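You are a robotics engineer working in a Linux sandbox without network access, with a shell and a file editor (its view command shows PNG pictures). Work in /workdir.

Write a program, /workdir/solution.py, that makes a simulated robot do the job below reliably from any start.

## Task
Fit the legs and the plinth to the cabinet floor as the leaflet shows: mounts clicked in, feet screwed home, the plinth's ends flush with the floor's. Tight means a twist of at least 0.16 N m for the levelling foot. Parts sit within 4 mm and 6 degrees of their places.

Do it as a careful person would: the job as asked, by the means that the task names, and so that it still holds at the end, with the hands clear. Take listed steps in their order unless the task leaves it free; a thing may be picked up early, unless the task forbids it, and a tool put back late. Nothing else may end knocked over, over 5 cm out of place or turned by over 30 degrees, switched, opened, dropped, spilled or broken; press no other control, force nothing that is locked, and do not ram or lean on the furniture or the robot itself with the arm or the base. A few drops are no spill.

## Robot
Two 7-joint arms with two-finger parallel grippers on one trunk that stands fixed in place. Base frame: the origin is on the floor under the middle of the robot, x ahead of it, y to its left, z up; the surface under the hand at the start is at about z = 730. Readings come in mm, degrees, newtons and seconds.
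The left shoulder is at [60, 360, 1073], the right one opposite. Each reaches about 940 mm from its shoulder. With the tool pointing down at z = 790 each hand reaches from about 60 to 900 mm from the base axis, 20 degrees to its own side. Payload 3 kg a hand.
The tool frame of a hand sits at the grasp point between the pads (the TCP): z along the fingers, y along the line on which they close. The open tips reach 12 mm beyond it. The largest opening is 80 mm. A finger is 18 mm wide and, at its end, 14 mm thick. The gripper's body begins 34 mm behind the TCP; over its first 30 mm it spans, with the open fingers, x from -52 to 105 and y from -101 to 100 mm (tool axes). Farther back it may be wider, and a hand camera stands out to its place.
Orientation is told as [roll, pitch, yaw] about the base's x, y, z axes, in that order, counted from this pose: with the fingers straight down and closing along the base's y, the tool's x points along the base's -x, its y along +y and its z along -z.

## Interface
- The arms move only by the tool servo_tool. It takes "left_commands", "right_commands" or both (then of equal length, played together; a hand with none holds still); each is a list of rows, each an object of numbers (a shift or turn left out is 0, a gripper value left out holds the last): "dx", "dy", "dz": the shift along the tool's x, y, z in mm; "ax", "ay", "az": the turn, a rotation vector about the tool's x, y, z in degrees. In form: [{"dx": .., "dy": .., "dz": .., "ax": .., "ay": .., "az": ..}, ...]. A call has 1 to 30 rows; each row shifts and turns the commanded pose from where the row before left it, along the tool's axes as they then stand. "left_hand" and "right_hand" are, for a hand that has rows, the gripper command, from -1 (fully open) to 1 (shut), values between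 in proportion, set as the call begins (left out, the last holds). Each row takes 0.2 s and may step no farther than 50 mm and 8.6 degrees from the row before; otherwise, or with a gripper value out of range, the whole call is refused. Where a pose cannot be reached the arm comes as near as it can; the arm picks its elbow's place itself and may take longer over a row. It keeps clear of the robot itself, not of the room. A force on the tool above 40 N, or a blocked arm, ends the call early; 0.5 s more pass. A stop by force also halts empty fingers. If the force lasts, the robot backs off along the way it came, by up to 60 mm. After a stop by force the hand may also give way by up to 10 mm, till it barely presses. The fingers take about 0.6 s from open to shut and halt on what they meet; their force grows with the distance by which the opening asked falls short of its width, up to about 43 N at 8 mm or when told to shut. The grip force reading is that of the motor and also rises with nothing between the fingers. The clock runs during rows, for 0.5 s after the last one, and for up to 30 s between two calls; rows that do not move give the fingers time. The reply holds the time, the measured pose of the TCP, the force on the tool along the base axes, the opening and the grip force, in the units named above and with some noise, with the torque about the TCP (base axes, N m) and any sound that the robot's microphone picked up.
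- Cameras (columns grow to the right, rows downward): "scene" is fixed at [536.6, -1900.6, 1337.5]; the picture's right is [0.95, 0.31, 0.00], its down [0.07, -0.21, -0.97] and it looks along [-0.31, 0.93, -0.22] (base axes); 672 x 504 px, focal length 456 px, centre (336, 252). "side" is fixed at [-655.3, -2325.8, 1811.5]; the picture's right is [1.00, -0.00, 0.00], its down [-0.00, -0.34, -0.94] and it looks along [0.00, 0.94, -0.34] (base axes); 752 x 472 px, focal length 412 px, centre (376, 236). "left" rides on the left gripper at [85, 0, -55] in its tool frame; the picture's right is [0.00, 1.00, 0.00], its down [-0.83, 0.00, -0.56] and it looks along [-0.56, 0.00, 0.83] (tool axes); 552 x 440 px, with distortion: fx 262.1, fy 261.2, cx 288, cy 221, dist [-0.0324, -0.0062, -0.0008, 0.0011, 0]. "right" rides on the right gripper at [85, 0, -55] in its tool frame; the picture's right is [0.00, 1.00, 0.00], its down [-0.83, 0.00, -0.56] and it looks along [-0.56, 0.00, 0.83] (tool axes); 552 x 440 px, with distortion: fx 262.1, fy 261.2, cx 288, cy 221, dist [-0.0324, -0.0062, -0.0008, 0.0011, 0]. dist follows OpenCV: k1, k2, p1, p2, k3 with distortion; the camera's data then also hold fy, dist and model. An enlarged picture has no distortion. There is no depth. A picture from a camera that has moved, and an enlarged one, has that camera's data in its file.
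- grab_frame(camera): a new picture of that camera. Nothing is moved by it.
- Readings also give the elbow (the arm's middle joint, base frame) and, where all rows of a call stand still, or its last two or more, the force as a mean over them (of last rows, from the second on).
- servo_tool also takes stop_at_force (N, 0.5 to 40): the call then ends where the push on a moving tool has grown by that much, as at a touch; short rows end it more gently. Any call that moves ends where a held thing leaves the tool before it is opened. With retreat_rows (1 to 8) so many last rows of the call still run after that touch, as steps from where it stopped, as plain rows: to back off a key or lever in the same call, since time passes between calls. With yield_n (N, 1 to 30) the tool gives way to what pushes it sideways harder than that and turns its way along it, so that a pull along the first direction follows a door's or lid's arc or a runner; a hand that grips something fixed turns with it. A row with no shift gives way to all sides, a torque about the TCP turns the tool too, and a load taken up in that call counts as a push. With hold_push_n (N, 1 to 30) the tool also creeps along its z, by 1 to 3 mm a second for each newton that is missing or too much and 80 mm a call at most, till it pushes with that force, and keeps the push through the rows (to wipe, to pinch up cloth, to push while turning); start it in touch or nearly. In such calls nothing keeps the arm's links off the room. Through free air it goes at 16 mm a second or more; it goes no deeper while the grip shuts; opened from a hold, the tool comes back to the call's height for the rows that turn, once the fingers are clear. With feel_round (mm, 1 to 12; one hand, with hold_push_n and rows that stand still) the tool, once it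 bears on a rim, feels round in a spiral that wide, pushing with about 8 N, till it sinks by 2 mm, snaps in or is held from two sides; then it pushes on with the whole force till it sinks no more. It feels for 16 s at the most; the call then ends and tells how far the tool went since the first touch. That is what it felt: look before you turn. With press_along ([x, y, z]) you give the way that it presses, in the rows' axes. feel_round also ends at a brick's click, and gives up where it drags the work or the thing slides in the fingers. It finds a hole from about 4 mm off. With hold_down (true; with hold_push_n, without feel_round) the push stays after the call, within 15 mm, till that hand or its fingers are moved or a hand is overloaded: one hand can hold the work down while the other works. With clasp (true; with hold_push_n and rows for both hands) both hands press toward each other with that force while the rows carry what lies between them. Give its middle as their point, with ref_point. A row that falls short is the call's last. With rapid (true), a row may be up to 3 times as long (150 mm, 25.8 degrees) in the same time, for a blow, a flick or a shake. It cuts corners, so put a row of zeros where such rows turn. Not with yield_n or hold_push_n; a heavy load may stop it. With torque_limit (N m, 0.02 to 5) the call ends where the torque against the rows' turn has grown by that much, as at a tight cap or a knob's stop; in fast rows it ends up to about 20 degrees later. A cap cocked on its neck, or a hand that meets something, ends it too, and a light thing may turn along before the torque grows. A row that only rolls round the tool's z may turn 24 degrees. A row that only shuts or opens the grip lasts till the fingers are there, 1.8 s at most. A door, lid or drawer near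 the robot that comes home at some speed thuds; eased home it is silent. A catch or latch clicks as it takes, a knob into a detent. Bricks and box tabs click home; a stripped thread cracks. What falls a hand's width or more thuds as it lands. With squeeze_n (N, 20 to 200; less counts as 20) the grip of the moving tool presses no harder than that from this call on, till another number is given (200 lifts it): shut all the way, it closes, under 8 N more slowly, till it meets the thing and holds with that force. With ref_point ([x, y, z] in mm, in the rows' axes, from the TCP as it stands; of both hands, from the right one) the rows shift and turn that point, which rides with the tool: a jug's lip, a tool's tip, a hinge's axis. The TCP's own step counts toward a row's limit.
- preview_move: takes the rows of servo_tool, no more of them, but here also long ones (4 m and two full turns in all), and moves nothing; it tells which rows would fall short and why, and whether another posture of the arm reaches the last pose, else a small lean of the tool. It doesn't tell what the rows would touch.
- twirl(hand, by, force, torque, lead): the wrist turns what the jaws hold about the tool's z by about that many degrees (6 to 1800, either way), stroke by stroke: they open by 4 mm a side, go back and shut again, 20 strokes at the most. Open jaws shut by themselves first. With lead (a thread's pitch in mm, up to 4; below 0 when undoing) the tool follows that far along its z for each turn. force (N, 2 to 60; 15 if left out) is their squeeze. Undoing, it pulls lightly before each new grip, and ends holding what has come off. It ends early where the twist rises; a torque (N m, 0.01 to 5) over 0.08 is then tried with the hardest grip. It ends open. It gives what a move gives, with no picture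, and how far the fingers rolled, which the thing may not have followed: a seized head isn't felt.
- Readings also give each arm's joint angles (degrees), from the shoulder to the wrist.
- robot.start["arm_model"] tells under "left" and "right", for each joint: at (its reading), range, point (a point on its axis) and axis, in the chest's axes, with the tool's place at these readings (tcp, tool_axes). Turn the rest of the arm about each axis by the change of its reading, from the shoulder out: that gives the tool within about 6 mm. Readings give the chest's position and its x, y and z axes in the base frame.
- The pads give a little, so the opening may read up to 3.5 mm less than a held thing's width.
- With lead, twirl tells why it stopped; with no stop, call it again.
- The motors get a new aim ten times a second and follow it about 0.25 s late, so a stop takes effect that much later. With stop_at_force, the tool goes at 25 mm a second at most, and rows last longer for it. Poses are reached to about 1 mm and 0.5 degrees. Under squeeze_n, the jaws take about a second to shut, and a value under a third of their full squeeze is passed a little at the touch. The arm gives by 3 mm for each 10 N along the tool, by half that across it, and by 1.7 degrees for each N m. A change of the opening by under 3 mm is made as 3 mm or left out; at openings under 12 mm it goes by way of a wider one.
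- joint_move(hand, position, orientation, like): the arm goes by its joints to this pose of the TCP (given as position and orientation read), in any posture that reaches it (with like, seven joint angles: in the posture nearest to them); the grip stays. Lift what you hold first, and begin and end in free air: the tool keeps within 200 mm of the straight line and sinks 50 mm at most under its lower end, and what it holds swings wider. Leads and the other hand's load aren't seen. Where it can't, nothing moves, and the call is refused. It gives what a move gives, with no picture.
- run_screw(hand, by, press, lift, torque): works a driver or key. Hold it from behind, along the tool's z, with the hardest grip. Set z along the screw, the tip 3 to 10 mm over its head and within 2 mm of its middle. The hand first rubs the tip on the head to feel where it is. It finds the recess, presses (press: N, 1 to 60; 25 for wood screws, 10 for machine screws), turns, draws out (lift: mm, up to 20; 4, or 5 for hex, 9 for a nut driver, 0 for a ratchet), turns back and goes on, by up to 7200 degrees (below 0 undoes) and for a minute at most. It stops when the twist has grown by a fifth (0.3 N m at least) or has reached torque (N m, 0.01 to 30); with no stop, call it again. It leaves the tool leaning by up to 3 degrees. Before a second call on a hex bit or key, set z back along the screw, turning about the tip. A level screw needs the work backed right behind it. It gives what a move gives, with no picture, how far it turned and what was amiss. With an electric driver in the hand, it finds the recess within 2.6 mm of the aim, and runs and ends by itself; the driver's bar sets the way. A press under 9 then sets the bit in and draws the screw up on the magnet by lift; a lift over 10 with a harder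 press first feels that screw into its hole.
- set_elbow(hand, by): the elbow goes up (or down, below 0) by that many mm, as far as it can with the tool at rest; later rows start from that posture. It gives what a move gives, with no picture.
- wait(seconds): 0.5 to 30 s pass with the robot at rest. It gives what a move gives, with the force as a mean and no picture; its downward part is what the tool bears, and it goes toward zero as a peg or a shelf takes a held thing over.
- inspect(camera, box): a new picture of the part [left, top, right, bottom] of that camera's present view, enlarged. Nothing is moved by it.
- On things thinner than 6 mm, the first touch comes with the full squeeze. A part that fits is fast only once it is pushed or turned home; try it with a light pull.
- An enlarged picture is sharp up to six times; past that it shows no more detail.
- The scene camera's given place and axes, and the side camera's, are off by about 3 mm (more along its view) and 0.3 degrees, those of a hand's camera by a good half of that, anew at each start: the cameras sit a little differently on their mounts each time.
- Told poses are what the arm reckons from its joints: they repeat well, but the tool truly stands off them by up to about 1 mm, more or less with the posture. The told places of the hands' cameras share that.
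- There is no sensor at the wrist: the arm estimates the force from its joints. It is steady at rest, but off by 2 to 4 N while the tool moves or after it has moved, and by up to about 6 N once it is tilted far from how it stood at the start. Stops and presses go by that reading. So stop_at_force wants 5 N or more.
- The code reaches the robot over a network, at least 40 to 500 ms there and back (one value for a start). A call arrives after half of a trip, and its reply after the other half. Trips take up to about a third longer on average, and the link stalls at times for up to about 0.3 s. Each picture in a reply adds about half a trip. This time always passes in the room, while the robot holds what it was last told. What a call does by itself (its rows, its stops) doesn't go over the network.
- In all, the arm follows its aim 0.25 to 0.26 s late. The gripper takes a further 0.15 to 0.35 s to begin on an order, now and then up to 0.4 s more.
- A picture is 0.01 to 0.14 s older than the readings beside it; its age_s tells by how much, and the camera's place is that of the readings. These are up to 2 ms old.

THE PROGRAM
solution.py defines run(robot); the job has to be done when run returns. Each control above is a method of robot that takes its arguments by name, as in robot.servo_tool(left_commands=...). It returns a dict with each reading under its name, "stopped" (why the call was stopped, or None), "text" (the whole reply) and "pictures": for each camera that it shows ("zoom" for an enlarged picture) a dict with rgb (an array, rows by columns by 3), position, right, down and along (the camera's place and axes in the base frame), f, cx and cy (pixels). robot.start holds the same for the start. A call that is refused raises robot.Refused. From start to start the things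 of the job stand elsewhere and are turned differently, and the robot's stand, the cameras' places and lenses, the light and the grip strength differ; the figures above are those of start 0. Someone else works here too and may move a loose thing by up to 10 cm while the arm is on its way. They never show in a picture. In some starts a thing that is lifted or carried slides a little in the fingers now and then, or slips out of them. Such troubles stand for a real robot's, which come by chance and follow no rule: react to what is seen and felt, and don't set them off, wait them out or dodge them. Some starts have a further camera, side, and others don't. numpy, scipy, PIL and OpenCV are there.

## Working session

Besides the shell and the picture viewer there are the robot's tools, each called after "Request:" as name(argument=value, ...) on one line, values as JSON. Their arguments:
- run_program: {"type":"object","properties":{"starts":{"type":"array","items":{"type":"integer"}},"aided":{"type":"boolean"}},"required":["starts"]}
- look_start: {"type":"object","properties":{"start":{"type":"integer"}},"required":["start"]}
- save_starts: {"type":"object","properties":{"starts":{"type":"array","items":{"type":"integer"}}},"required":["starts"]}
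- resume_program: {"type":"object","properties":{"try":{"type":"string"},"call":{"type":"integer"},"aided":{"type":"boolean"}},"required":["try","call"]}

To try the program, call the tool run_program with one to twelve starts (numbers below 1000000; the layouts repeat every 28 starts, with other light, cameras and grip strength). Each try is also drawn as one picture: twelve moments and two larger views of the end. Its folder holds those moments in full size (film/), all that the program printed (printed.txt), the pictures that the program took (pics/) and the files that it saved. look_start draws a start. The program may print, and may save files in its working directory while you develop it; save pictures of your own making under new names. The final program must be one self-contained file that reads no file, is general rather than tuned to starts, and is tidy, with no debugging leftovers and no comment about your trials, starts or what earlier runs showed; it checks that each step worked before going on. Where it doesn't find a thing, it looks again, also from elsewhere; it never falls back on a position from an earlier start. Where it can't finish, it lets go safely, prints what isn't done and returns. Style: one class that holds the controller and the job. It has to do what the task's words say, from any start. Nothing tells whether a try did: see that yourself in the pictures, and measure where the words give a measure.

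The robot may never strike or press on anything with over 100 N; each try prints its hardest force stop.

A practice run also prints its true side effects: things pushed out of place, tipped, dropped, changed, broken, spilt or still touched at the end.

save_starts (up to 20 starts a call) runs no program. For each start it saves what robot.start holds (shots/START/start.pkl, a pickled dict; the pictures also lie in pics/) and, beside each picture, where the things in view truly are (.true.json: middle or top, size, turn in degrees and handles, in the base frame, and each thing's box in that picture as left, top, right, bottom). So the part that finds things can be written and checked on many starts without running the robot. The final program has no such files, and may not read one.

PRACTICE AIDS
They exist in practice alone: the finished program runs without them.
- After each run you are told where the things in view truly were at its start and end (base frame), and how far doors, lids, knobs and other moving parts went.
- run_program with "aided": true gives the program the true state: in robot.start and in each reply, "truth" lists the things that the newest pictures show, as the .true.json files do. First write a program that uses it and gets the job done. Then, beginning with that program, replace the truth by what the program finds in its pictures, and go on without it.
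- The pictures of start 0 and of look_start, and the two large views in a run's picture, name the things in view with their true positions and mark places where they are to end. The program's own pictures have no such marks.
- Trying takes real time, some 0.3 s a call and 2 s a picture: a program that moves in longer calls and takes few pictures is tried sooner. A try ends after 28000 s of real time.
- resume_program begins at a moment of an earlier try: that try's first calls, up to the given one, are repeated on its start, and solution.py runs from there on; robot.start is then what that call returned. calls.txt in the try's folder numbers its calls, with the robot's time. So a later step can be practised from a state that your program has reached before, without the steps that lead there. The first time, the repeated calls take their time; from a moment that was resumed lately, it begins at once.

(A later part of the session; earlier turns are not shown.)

```bash
cd /workdir && sed -n 1,520p solution.py
```

```text
"""Fits leg mounts, plinth clips, legs, levelling feet and the plinth to a cabinet floor.

Lengths are in mm and poses are 4x4 matrices in the robot's base frame.
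"""
from contextlib import suppress
from functools import lru_cache
from itertools import islice, product
from types import SimpleNamespace as Record

import cv2
import numpy as np
from scipy import ndimage
from scipy.spatial.transform import Rotation

X, Y, Z = np.eye(3)


# ---------------------------------------------------------------- poses

def turn(axis, degrees):
    return cv2.Rodrigues(np.radians(degrees) * np.asarray(axis, float))[0]


def pose(rotation=np.eye(3), position=(0, 0, 0)):
    out = np.eye(4)
    out[:3, :3], out[:3, 3] = rotation, position
    return out


def inverse(frame):
    return pose(frame[:3, :3].T, -frame[:3, :3].T @ frame[:3, 3])


def apply(frame, points):
    return np.asarray(points, float) @ frame[:3, :3].T + frame[:3, 3]


def shifted(frame, by):
    return pose(frame[:3, :3], frame[:3, 3] + by)


def turned(frame, rotation, about):
    """A pose turned, in the axes that it is given in, about one of its own points."""
    return pose(rotation @ frame[:3, :3], apply(frame, about) - rotation @ frame[:3, :3] @ about)


def unit(vector):
    return vector / np.maximum(np.linalg.norm(vector, axis=-1, keepdims=True), 1e-9)


def turn_between(first, second):
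    """Rotation vector (degrees, base axes) from one pose's orientation to another's."""
    return Rotation.from_matrix(second[:3, :3] @ first[:3, :3].T).as_rotvec(degrees=True)


def distance(first, second):
    return float(np.linalg.norm(first[:3, 3] - second[:3, 3]))


def angle(first, second):
    return float(np.degrees(np.arccos(np.clip(((first[:3, :3] * second[:3, :3]).sum() - 1) / 2, -1, 1))))


def lean(frame):
    """Degrees between a pose's z axis and straight up."""
    return float(np.degrees(np.arccos(np.clip(frame[2, 2], -1, 1))))


def heading(vector):
    return float(np.degrees(np.arctan2(vector[1], vector[0])))


def wrapped(degrees, period=360):
    return (degrees + period / 2) % period - period / 2


# ---------------------------------------------------------------- shapes

def circle(radius, x=0.0, y=0.0, sides=32):
    angles = np.arange(sides) * 2 * np.pi / sides
    return np.c_[x + radius * np.cos(angles), y + radius * np.sin(angles)]


def rectangle(x0, x1, y0, y1):
    return np.array([[x0, y0], [x1, y0], [x1, y1], [x0, y1]], float)


def square(side):
    return rectangle(-side / 2, side / 2, -side / 2, side / 2)


def rounded_square(side, radius):
    angles = np.radians(np.linspace(0, 90, 5))
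    corner = side / 2 - radius + radius * np.c_[np.cos(angles), np.sin(angles)]
    return np.vstack([corner @ turn(Z, 90 * k)[:2, :2].T for k in range(4)])


def prism(outline, bottom, top, holes=(), soft=False):
    """An upright convex prism with holes in its top. Soft edges only count as outlines."""
    along = unit(np.roll(outline, -1, 0) - outline)
    walls = np.c_[along[:, 1], -along[:, 0], np.zeros(len(outline))]
    lower, upper = (np.c_[outline, np.full(len(outline), z)] for z in (bottom, top))
    edges = []
    for i in range(len(outline)):
        j = (i + 1) % len(outline)
        edges.append((upper[i], upper[j], Z, walls[i], soft))
        edges.append((lower[i], lower[j], -Z, walls[i], soft))
        edges.append((lower[j], upper[j], walls[i], walls[j], soft or len(outline) > 4))
    for hole in holes:
        rim = np.c_[hole, np.full(len(hole), top)]
        for a, b in zip(rim, np.roll(rim, -1, 0)):
            edges.append((a, b, Z, np.cross(Z, unit(b - a)), soft))
    offsets = np.r_[(walls * lower).sum(1), top, -bottom]
    return Record(corners=np.vstack([lower, upper]), normals=np.vstack([walls, Z, -Z]), offsets=offsets, edges=edges)


def rod(radius, x, bottom, top):
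    """An upright cylinder of which only the sides count as edges."""
    solid = prism(circle(radius, x, sides=16), bottom, top)
    solid.edges = solid.edges[2::3]
    return solid


def shape(*solids, spacing=2.0, most=100):
    """Solids joined to one body, with points along its edges for matching and over its skin for clearance."""
    rows, skin = [], []
    for solid in solids:
        for a, b, face, other, outline_only in solid.edges:
            count = int(np.clip(np.linalg.norm(b - a) / spacing + 0.37, 1, most))
            for share in (np.arange(count) + 0.5) / count:
                rows.append(np.r_[a + share * (b - a), unit(b - a), face, other, outline_only])
        skin.append(solid.corners)
    rows = np.array(rows)
    skin = np.vstack(skin + [rows[:, :3]])
    skin = skin[np.unique(np.round(skin / 4), axis=0, return_index=True)[1]]
    corners = np.vstack([solid.corners for solid in solids])
    return Record(solids=solids, points=rows[:, :3], tangents=rows[:, 3:6], faces=rows[:, 6:9], others=rows[:, 9:12],
                  outline_only=rows[:, 12] > 0, skin=skin, corners=corners,
                  middle=(corners.min(0) + corners.max(0)) / 2)


def hidden(solids, points, eye, grow=-0.1):
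    """Which points lie behind or inside the solids, seen from the eye."""
    out = np.zeros(len(points), bool)
    for solid in solids:
        outside = points @ solid.normals.T - (solid.offsets + grow)
        rate = (eye - points) @ solid.normals.T
        crossing = -outside / np.where(np.abs(rate) < 1e-9, 1e-9, rate)
        enters = np.where(rate < -1e-9, crossing, 0).max(1).clip(0)
        leaves = np.where(rate < -1e-9, 1, crossing).min(1).clip(None, 1)
        out |= enters < leaves
    return out


# ---------------------------------------------------------------- pictures

def make_view(picture):
    """A picture without distortion, its camera's pose (x right, y down, z along) and what stands in front of it."""
    axes = Rotation.from_matrix(np.c_[picture["right"], picture["down"], picture["along"]]).as_matrix()
    fx, fy = picture["f"], picture.get("fy", picture["f"])
    lens = np.array([[fx, 0, picture["cx"] - 0.5], [0, fy, picture["cy"] - 0.5], Z])
    rgb = np.asarray(picture["rgb"])
    size = rgb.shape[1::-1]
    if np.any(picture.get("dist", 0)):
        maps = cv2.initUndistortRectifyMap(lens, np.array(picture["dist"], float), None, lens, size, cv2.CV_32FC1)
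        rgb = cv2.remap(rgb, *maps, cv2.INTER_CUBIC, borderMode=cv2.BORDER_REPLICATE)
    return Record(rgb=rgb, pose=pose(axes, picture["position"]), lens=lens, size=np.array(size),
                  blurred={}, blockers=[])


def project(view, points):
    local = apply(inverse(view.pose), np.atleast_2d(points))
    return (local[:, :2] / np.maximum(local[:, 2:], 1.0)).clip(-3, 3) * np.diag(view.lens)[:2] + view.lens[:2, 2]


def in_picture(view, pixels, border=2):
    return ((pixels >= border) & (pixels <= view.size - 1 - border)).all(1)


def blocked(view, points):
    out = np.zeros(len(points), bool)
    for body, at in view.blockers:
        back = inverse(at)
        out |= hidden(body.solids, apply(back, points), apply(back, view.pose[:3, 3]), grow=0.6)
    return out


def log_image(view, step=1):
    if step not in view.blurred:
        view.blurred[step] = np.log(cv2.GaussianBlur(view.rgb.astype(np.float32), (0, 0), 0.8 * step) + 14)
    return view.blurred[step]


def sample(image, pixels):
    return cv2.remap(image, pixels.astype(np.float32), None, cv2.INTER_LINEAR, borderMode=cv2.BORDER_REPLICATE)


def edge_marks(image, faint):
    """An image's edges as the cosine and sine of twice their direction, so that crossing edges cancel."""
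    gx, gy = cv2.Sobel(image, -1, 0, 1), cv2.Sobel(image, -1, 1, 0)
    xx, yy, xy = (cv2.GaussianBlur(cv2.transform(item, np.ones((1, 3))), (0, 0), 0.7)
                  for item in (gx * gx, gy * gy, gx * gy))
    return np.stack([yy - xx, -2 * xy]) / (cv2.dilate(xx + yy, np.ones((3, 3))) + faint)


def visible_edges(view, body, at):
    """The indices of the body's edge points that the picture should show."""
    eye = apply(inverse(at), view.pose[:3, 3])
    facing, other = (((eye - body.points) * normals).sum(1) > 0 for normals in (body.faces, body.others))
    index = np.flatnonzero(np.where(body.outline_only, facing ^ other, facing | other))
    index = index[in_picture(view, project(view, apply(at, body.points[index])), 3)]
    index = index[~hidden(body.solids, body.points[index], eye)]
    return index[~blocked(view, apply(at, body.points[index]))]


def edge_stencil(view, body, at):
    """The pixels of the body's visible edges, and their directions in the form of edge marks."""
    index = visible_edges(view, body, at)[::2]
    points = apply(at, body.points[index])
    pixels = project(view, points)
    along = project(view, points + 0.1 * body.tangents[index] @ at[:3, :3].T) - pixels
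    doubled = 2 * np.arctan2(along[:, 0], along[:, 1])
    return pixels, np.float32([np.cos(doubled), np.sin(doubled)]) / (len(index) + 20)


def slides(view, body, starts, spread):
    """The starts, shifted to where the picture matches their edges, best first. Spread: covariance of the shift."""
    shown = body.points[visible_edges(view, body, starts[0])]
    if len(shown) < 3:
        return starts
    centre = apply(starts[0], shown.mean(0))
    rates = (project(view, centre + np.eye(3)) - project(view, centre)).T
    step = int(np.clip(0.7 * np.linalg.norm(rates, 2) + 0.5, 1, 4))
    lateral = rates @ spread @ rates.T / step ** 2
    reach = int(min(3.5 * np.sqrt(lateral.diagonal().max()) + 1, 45))
    offsets = np.mgrid[-reach:reach + 1, -reach:reach + 1][::-1].transpose(1, 2, 0)
    likely = np.exp(-0.01 * (offsets @ np.linalg.inv(lateral) * offsets).sum(2))
    marks = np.pad(edge_marks(log_image(view, step)[::step, ::step].copy(), 0.04), ((0, 0), (reach,) * 2, (reach,) * 2))
    windows = np.lib.stride_tricks.sliding_window_view(marks, likely.shape, (1, 2))
    ray, found = unit(centre - view.pose[:3, 3]), [(0, starts[0])]
    deeper = 1.5 * ray / np.sqrt(ray @ np.linalg.solve(spread, ray))
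    for start in (shifted(start, k * deeper) for start in starts for k in ((0, 1, -1) if deeper @ ray > 3 else (0,))):
        pixels, stencil = edge_stencil(view, body, start)
        columns, rows = np.int32(pixels / step).T
        merit = np.einsum("ij,ijkl->kl", stencil, windows[:, rows, columns]) * likely
        peaks = (merit == ndimage.maximum_filter(merit, 5)) & (merit > 0.75 * merit.max())
        found += [(value, shifted(start, spread @ rates.T @ np.linalg.solve(lateral, offset) / step))
                  for value, offset in zip(merit[peaks], offsets[peaks])]
    return [start for _, start in sorted(found, key=lambda each: -each[0])]


def match_edges(view, body, at, reach):
    """For the body's visible edge points: how far (mm, across the edge) the picture shows an edge, and how clearly."""
    index = visible_edges(view, body, at)
    if len(index) < 3:
        return None
    points, tangents = apply(at, body.points[index]), body.tangents[index] @ at[:3, :3].T
    across = unit(np.cross(points - view.pose[:3, 3], tangents))
    pixels = project(view, points)
    along = unit(project(view, points + 0.1 * tangents) - pixels)
    normal = along[:, ::-1] * [1, -1]
    scale = ((project(view, points + 0.1 * across) - pixels) * normal).sum(1) / 0.1
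    normal, scale = normal * np.sign(scale)[:, None], np.abs(scale).clip(1e-3)
    span = max(reach * np.median(scale), 2.0)
    step = 1 if span < 12 else 2 if span < 26 else 4
    offsets = np.arange(-int(span / step) - 3, int(span / step) + 4) * step
    lines = pixels[:, None] + offsets[None, :, None] * normal[:, None]
    profile = sum(sample(log_image(view, step), lines + k * step * along[:, None]) for k in (-1.5, 0, 1.5)) / 3
    slope = np.linalg.norm(profile[:, 2:] - profile[:, :-2], axis=2) / np.sqrt(3)
    before, here, after = slope[:, :-2], slope[:, 1:-1], slope[:, 2:]
    merit = (here >= before) * (here >= after) * here / (here + 0.12) * np.exp(-(offsets[2:-2] / span) ** 2)
    rows, best = np.arange(len(index)), merit.argmax(1)
    before, here, after = before[rows, best], here[rows, best], after[rows, best]
    between = 0.5 * (after - before) / np.maximum(2 * here - before - after, 1e-6)
    peak = offsets[2:-2][best] + step * between.clip(-1, 1)
    return Record(index=index, points=points, across=across, miss=peak / scale, grain=1 / np.median(scale),
                  clarity=here ** 2 / (here ** 2 + 0.045 ** 2) * (merit[rows, best] > 0))


def edge_terms(found, about, reach):
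    """Rows, residuals and robust weights of the least squares problem for a small turn about a point and a shift."""
    rows = np.c_[np.cross(found.points - about, found.across) * np.pi / 180, found.across]
    spread = max(reach / 3, 0.6 * found.grain)
    weight = found.clarity / (1 + (found.miss / spread) ** 2) ** 2 / max(spread, 0.3) ** 2
    return rows, found.miss, weight


def fit_pose(views, body, start, slack, reaches=(4, 3, 2, 2, 1.2, 0.8, 0.6), axes=np.eye(3)):
    """Moves a body till its edges lie on the pictures'. Slack: expected error of the start about and along the axes."""
    at, about = start, apply(start, body.middle)
    both = np.kron(np.eye(2), axes)
    prior = both @ np.diag(1 / np.square(slack)) @ both.T
    for reach in reaches:
        centre = apply(at, body.middle)
        matrix, vector = prior.copy(), -prior @ np.r_[turn_between(start, at), centre - about]
        for view in views:
            found = match_edges(view, body, at, reach)
            if found:
                rows, miss, weight = edge_terms(found, centre, reach)
                matrix += (rows.T * weight) @ rows
                vector += (rows.T * weight) @ miss
        step = np.linalg.solve(matrix, vector)
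        rotation = Rotation.from_rotvec(step[:3], degrees=True).as_matrix() @ at[:3, :3]
        at = pose(rotation, centre + step[3:] - rotation @ body.middle)
    return at


def edge_score(views, body, at, within=0.6):
    """The share of the body's visible edges that the pictures confirm."""
    marks = []
    for view in views:
        found = match_edges(view, body, at, 1.5 * within)
        if found:
            marks.append(found.clarity * np.exp(-(found.miss / max(within, found.grain)) ** 2))
    marks = np.concatenate(marks or [[]])
    return float(marks.sum() / max(len(marks), 25))


# ---------------------------------------------------------------- the things and the hand

TABLE = 730.0
FLOOR_TOP = TABLE + 26
SEATS = [(55, -112), (55, 112), (-40, -112), (-40, 112)]
FRONT = (2, 3)
AISLE = np.mean(SEATS, 0)[0]
NEEDED = {"mount": 4, "clip": 2, "leg": 4, "foot": 4}
PLATE, LEG_LENGTH, CHANNEL = 3.0, 77.5, 37.2

SOCKET = prism(rounded_square(51.9, 5.7), 0.1, 2.9, soft=True), prism(square(30.15), 3, 24, [square(22.7)])
SHAPES = {
    "mount": shape(*SOCKET, *(prism(circle(3.9, x, sides=12), -10.6, 0, soft=True) for x in (-16, 16))),
    "seated mount": shape(*SOCKET),
    "clip": shape(prism(square(37.4), 0, 18, [square(31)]), prism(rectangle(18, 30, -6, 6), 0, 17.95, soft=True),
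                  prism(rectangle(29.2, 31.6, -15.85, 15.85), 0, 33.6, soft=True),
                  prism(rectangle(42.9, 45.4, -15.85, 15.85), 0, 17.6, soft=True),
                  prism(rectangle(31, 43.5, -15.8, 15.8), 0, 3.1, soft=True)),
    "leg": shape(prism(rounded_square(22.1, 1.0), 0, 20.8, soft=True),
                 prism(circle(14.55), 20.8, LEG_LENGTH, [circle(10.28)]), spacing=1.4),
    "foot": shape(prism(circle(22.9, sides=48), 0, 15.7), prism(circle(8.8, sides=16), -13, 0, soft=True)),
    "floor": shape(prism(rectangle(-90, 90, -150, 150), -8, 0,
                         [circle(4.25, x, y + dy, 24) for x, y in SEATS for dy in (-16, 16)], soft=True), spacing=4),
    "plinth": shape(prism(rectangle(-5, 5, -150, 150), 0, 85), most=30),
    "stand": shape(prism(rectangle(-5, 5, -150, 150), 0, 85),
                   *(prism(rectangle(x, x + 12.5, -100.5, 100.5), -6, 14.5) for x in (-18, 5.5)), spacing=1.3, most=40),
    "mount board": shape(prism(rectangle(-80, 80, -85, 85), 0, 18), spacing=5),
    "leg board": shape(prism(rectangle(-130, 130, -75, 75), 0, 20), spacing=5),
    "leaflet": shape(prism(rectangle(0, 340, -210, 210), -1, 0, soft=True), spacing=6),
}
JIG = shape(prism(rectangle(-104, 104, -164, 164), -26, -5), spacing=50)
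PEGS = shape(rod(3.9, -16, -9.5, -3), rod(3.9, 16, -9.5, -3), spacing=0.4)
RAILS = shape(prism(rectangle(-20, 20, -102, 102), -6, 16), spacing=50)

# The share of a thing's edges that a close picture has to confirm for it to count as seen, and as seen for sure.
SEEN = {"mount": 0.5, "clip": 0.55, "leg": 0.5, "foot": 0.4, "floor": 0.6, "plinth": 0.5}
SURE = {"mount": 0.7, "clip": 0.75, "leg": 0.65, "foot": 0.6, "floor": 0.8, "plinth": 0.7}

# How each thing may lie: its turn from upright, the yaw after which it looks the same, the steps to try and a weight.
RESTS = {
    "mount": [(turn(X, 0), 90, 10, 1), (turn(X, 27), 360, 15, 0.95), (turn(X, 118), 360, 15, 0.85),
              (turn(Y, 118), 360, 15, 0.85), (turn(X, 180), 90, 15, 0.85)],
    "clip": [(turn(X, 0), 360, 10, 1), (turn(X, 90), 360, 15, 0.85), (turn(X, -90), 360, 15, 0.85),
             (turn(Y, 90), 360, 15, 0.85), (turn(Y, -90), 360, 15, 0.85), (turn(Y, 131), 360, 15, 0.85),
             (turn(Y, -162), 360, 15, 0.85)],
    "leg": [(turn(X, 0), 90, 90, 1), (turn(X, 90), 360, 10, 0.95), (turn(X, 180), 90, 30, 0.85)],
    "foot": [(turn(X, 0), 360, 360, 1), (turn(X, 39), 360, 20, 0.95), (turn(X, 90), 360, 15, 0.85),
             (turn(X, 180), 360, 360, 0.85)],
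    "floor": [(turn(X, 0), 360, 2, 1)],
    "plinth": [(turn(Z, -30) @ turn(Y, degrees), 60, 1, 1) for degrees in range(-40, 41, 10)],
    "stand": [(turn(X, 0), 180, 1, 1)],
    "mount board": [(turn(X, 0), 180, 2, 1)],
    "leg board": [(turn(X, 0), 180, 2, 1)],
    "leaflet": [(turn(Z, -25) @ turn(Y, -57), 50, 1, 1)],
}

DOWN = np.diag([-1.0, 1.0, -1.0])
CAMERA = pose(np.c_[Y, [-0.8269, 0, -0.5624], [-0.5624, 0, 0.8269]], [85, 0, -55])
HANDS = ("left", "right")
ROW_KEYS = ("dx", "dy", "dz", "ax", "ay", "az")
SIDE = {"left": 1, "right": -1}
OTHER = {"left": "right", "right": "left"}


def finger_boxes(gap):
    """The fingers in the tool's frame, as rows of x0, x1, y0, y1, z0, z1."""
    half = gap / 2
    boxes = np.array([[-9, 9, half, half + 14, -6, 12], [-10, 10, half + 7, half + 21, -16, -6],
                      [-11, 11, half + 11, half + 27, -34, -16]])
    return np.vstack([boxes, boxes[:, [0, 1, 3, 2, 4, 5]] * [1, 1, -1, -1, 1, 1]])


PALM_BOXES = np.array([[-19, 19, -103, 103, -70, -34], [-28, 28, -103, 103, -150, -70], [-54, -19, -18, 18, -84, -45],
                       [72, 110, -15, 15, -85, -47], [19, 80, -8, 8, -100, -70]], float)


def box_body(boxes):
    return Record(solids=[prism(rectangle(*box[:4]), *box[4:]) for box in boxes])


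def tool_pose(position, yaw=0.0, tilt=(0, 0, 0)):
    """The tool pointing down, turned by yaw and then leant by a level rotation vector."""
    return pose(turn(tilt, 1) @ turn(Z, yaw) @ DOWN, position)


def yaw_and_tilt(tool):
    x, y, z = tool[:3, 2]
    tilt = unit(np.array([y, -x, 0])) * np.degrees(np.arctan2(np.hypot(x, y), -z))
    return heading(turn(tilt, -1) @ -tool[:3, 0]), tilt


def viewpoint(target, away, slope, bearing, facing_back=False):
    """The tool pose whose camera looks at a point from that far, down that slope and along that bearing."""
    pitch = 55.8 - slope if not facing_back else 124.2 - slope
    tool = tool_pose((0, 0, 0), bearing + 180 * facing_back, -pitch * turn(Z, bearing) @ Y)
    camera = tool @ CAMERA
    return shifted(tool, target - away * camera[:3, 2] - camera[:3, 3])


# ---------------------------------------------------------------- finding things

CELL, LAYER = 2.0, 4.0
GRID_X, GRID_Y = np.arange(-60, 1360, CELL), np.arange(-1040, 1040, CELL)


def cells(points):
    """Row and column of the grid under each point."""
    index = np.round((np.atleast_2d(points)[:, :2] - [GRID_X[0], GRID_Y[0]]) / CELL).astype(int)
    return tuple(index.clip(0, [len(GRID_X) - 1, len(GRID_Y) - 1]).T)


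def zone(centre, x0, x1, y0, y1):
    """The cells of the grid, short of its borders, within a rectangle that is counted from a centre."""
    x, y = GRID_X[:, None] - centre[0], GRID_Y - centre[1]
    return (x > x0) & (x < x1) & (y > y0) & (y < y1) & (np.abs(GRID_X[:, None] - 650) < 470) & (np.abs(GRID_Y) < 780)


def footprint(corners, grow=0):
    """The cells of the grid under a convex body."""
    out = np.zeros((len(GRID_X), len(GRID_Y)), np.uint8)
    outline = cv2.convexHull(np.int32(np.c_[cells(corners)[::-1]]))
    cv2.fillConvexPoly(out, outline, 1)
    cv2.polylines(out, [outline], True, 1, 1 + grow)
    return out > 0


def sighted(kind, at, score):
    """A thing as it is first seen."""
    return Record(kind=kind, pose=at, score=score, pegs_known=False, studied=False, moves=0)


def placed(things):
    return [(SHAPES[thing.kind], thing.pose) for thing in things]


def corners(thing):
    return apply(thing.pose, SHAPES[thing.kind].corners)


def middle(thing):
    return apply(thing.pose, SHAPES[thing.kind].middle)


def apart(first, second):
    """The level distance between two points."""
    return float(np.hypot(first[0] - second[0], first[1] - second[1]))


def resting(kind, rotation, spot, level):
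    """The pose of a thing that lies turned like this with its middle over a spot."""
    body = SHAPES[kind]
    return pose(rotation, np.r_[spot[:2] - (rotation @ body.middle)[:2], level - (body.corners @ rotation[2]).min()])


def uprighted(kind, at):
    """A pose that leans only by the error of its fit, set straight."""
    if lean(at) > 5:
        return at
    rotation, centre = turn(Z, heading(at[:3, 0])), SHAPES[kind].middle
    return pose(rotation, apply(at, centre) - rotation @ centre)


def silhouette(view, bodies, grow=0):
    """The pixels that these bodies cover."""
    covered = np.zeros(view.size[::-1], np.uint8)
    for body, at in bodies:
        for solid in body.solids:
            outline = cv2.convexHull(np.int32(8 * project(view, apply(at, solid.corners))))
            cv2.fillConvexPoly(covered, outline, 1, shift=3)
    return cv2.dilate(covered, np.ones((2 * grow + 1,) * 2)) if grow else covered


def clear_pixels(view, bodies):
    """How much each pixel counts: nothing where the hand or these bodies are, little where it looks aslant."""
    clear = cv2.erode(1 - silhouette(view, view.blockers + bodies), np.ones((7, 7)), borderValue=0)
    pixels = np.dstack([*np.meshgrid(*map(np.arange, view.size)), np.ones(clear.shape)])
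    steepness = -unit(pixels @ np.linalg.inv(view.lens).T) @ view.pose[2, :3]
    return np.float32(clear * np.clip((steepness - 0.55) / 0.3, 0, 1))


def laid_flat(view, image, box, height):
    """An image drawn onto a level plane, over a box (two slices) of the grid."""
    xs, ys = GRID_X[box[0]], GRID_Y[box[1]]
    plane = np.c_[CELL * Y, CELL * X, [xs[0], ys[0], height] - view.pose[:3, 3]]
    return cv2.warpPerspective(image, view.lens @ view.pose[:3, :3].T @ plane, (len(ys), len(xs)),
                               flags=cv2.INTER_LINEAR | cv2.WARP_INVERSE_MAP)


def edge_layers(views, covers):
    """A function that gives, for each level plane above the table, the edges on which the views agree there."""
    images = [(view, np.log(view.rgb.astype(np.float32) + 14), clear_pixels(view, covers)) for view in views]

    @lru_cache(maxsize=None)
    def layer(index):
        total = np.zeros((3, len(GRID_X), len(GRID_Y)), np.float32)
        for view, image, clear in images:
            (top, bottom), (left, right) = cells(view.pose[:3, 3] + [[-640], [640]])
            box = np.s_[top:bottom + 1, left:right + 1]
            flat, weight = (laid_flat(view, item, box, TABLE + index * LAYER) for item in (image, clear))
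            total[(slice(None), *box)] += *edge_marks(flat, 0.15) * weight, weight
        return total[:2] / (total[2] + 0.2)
```

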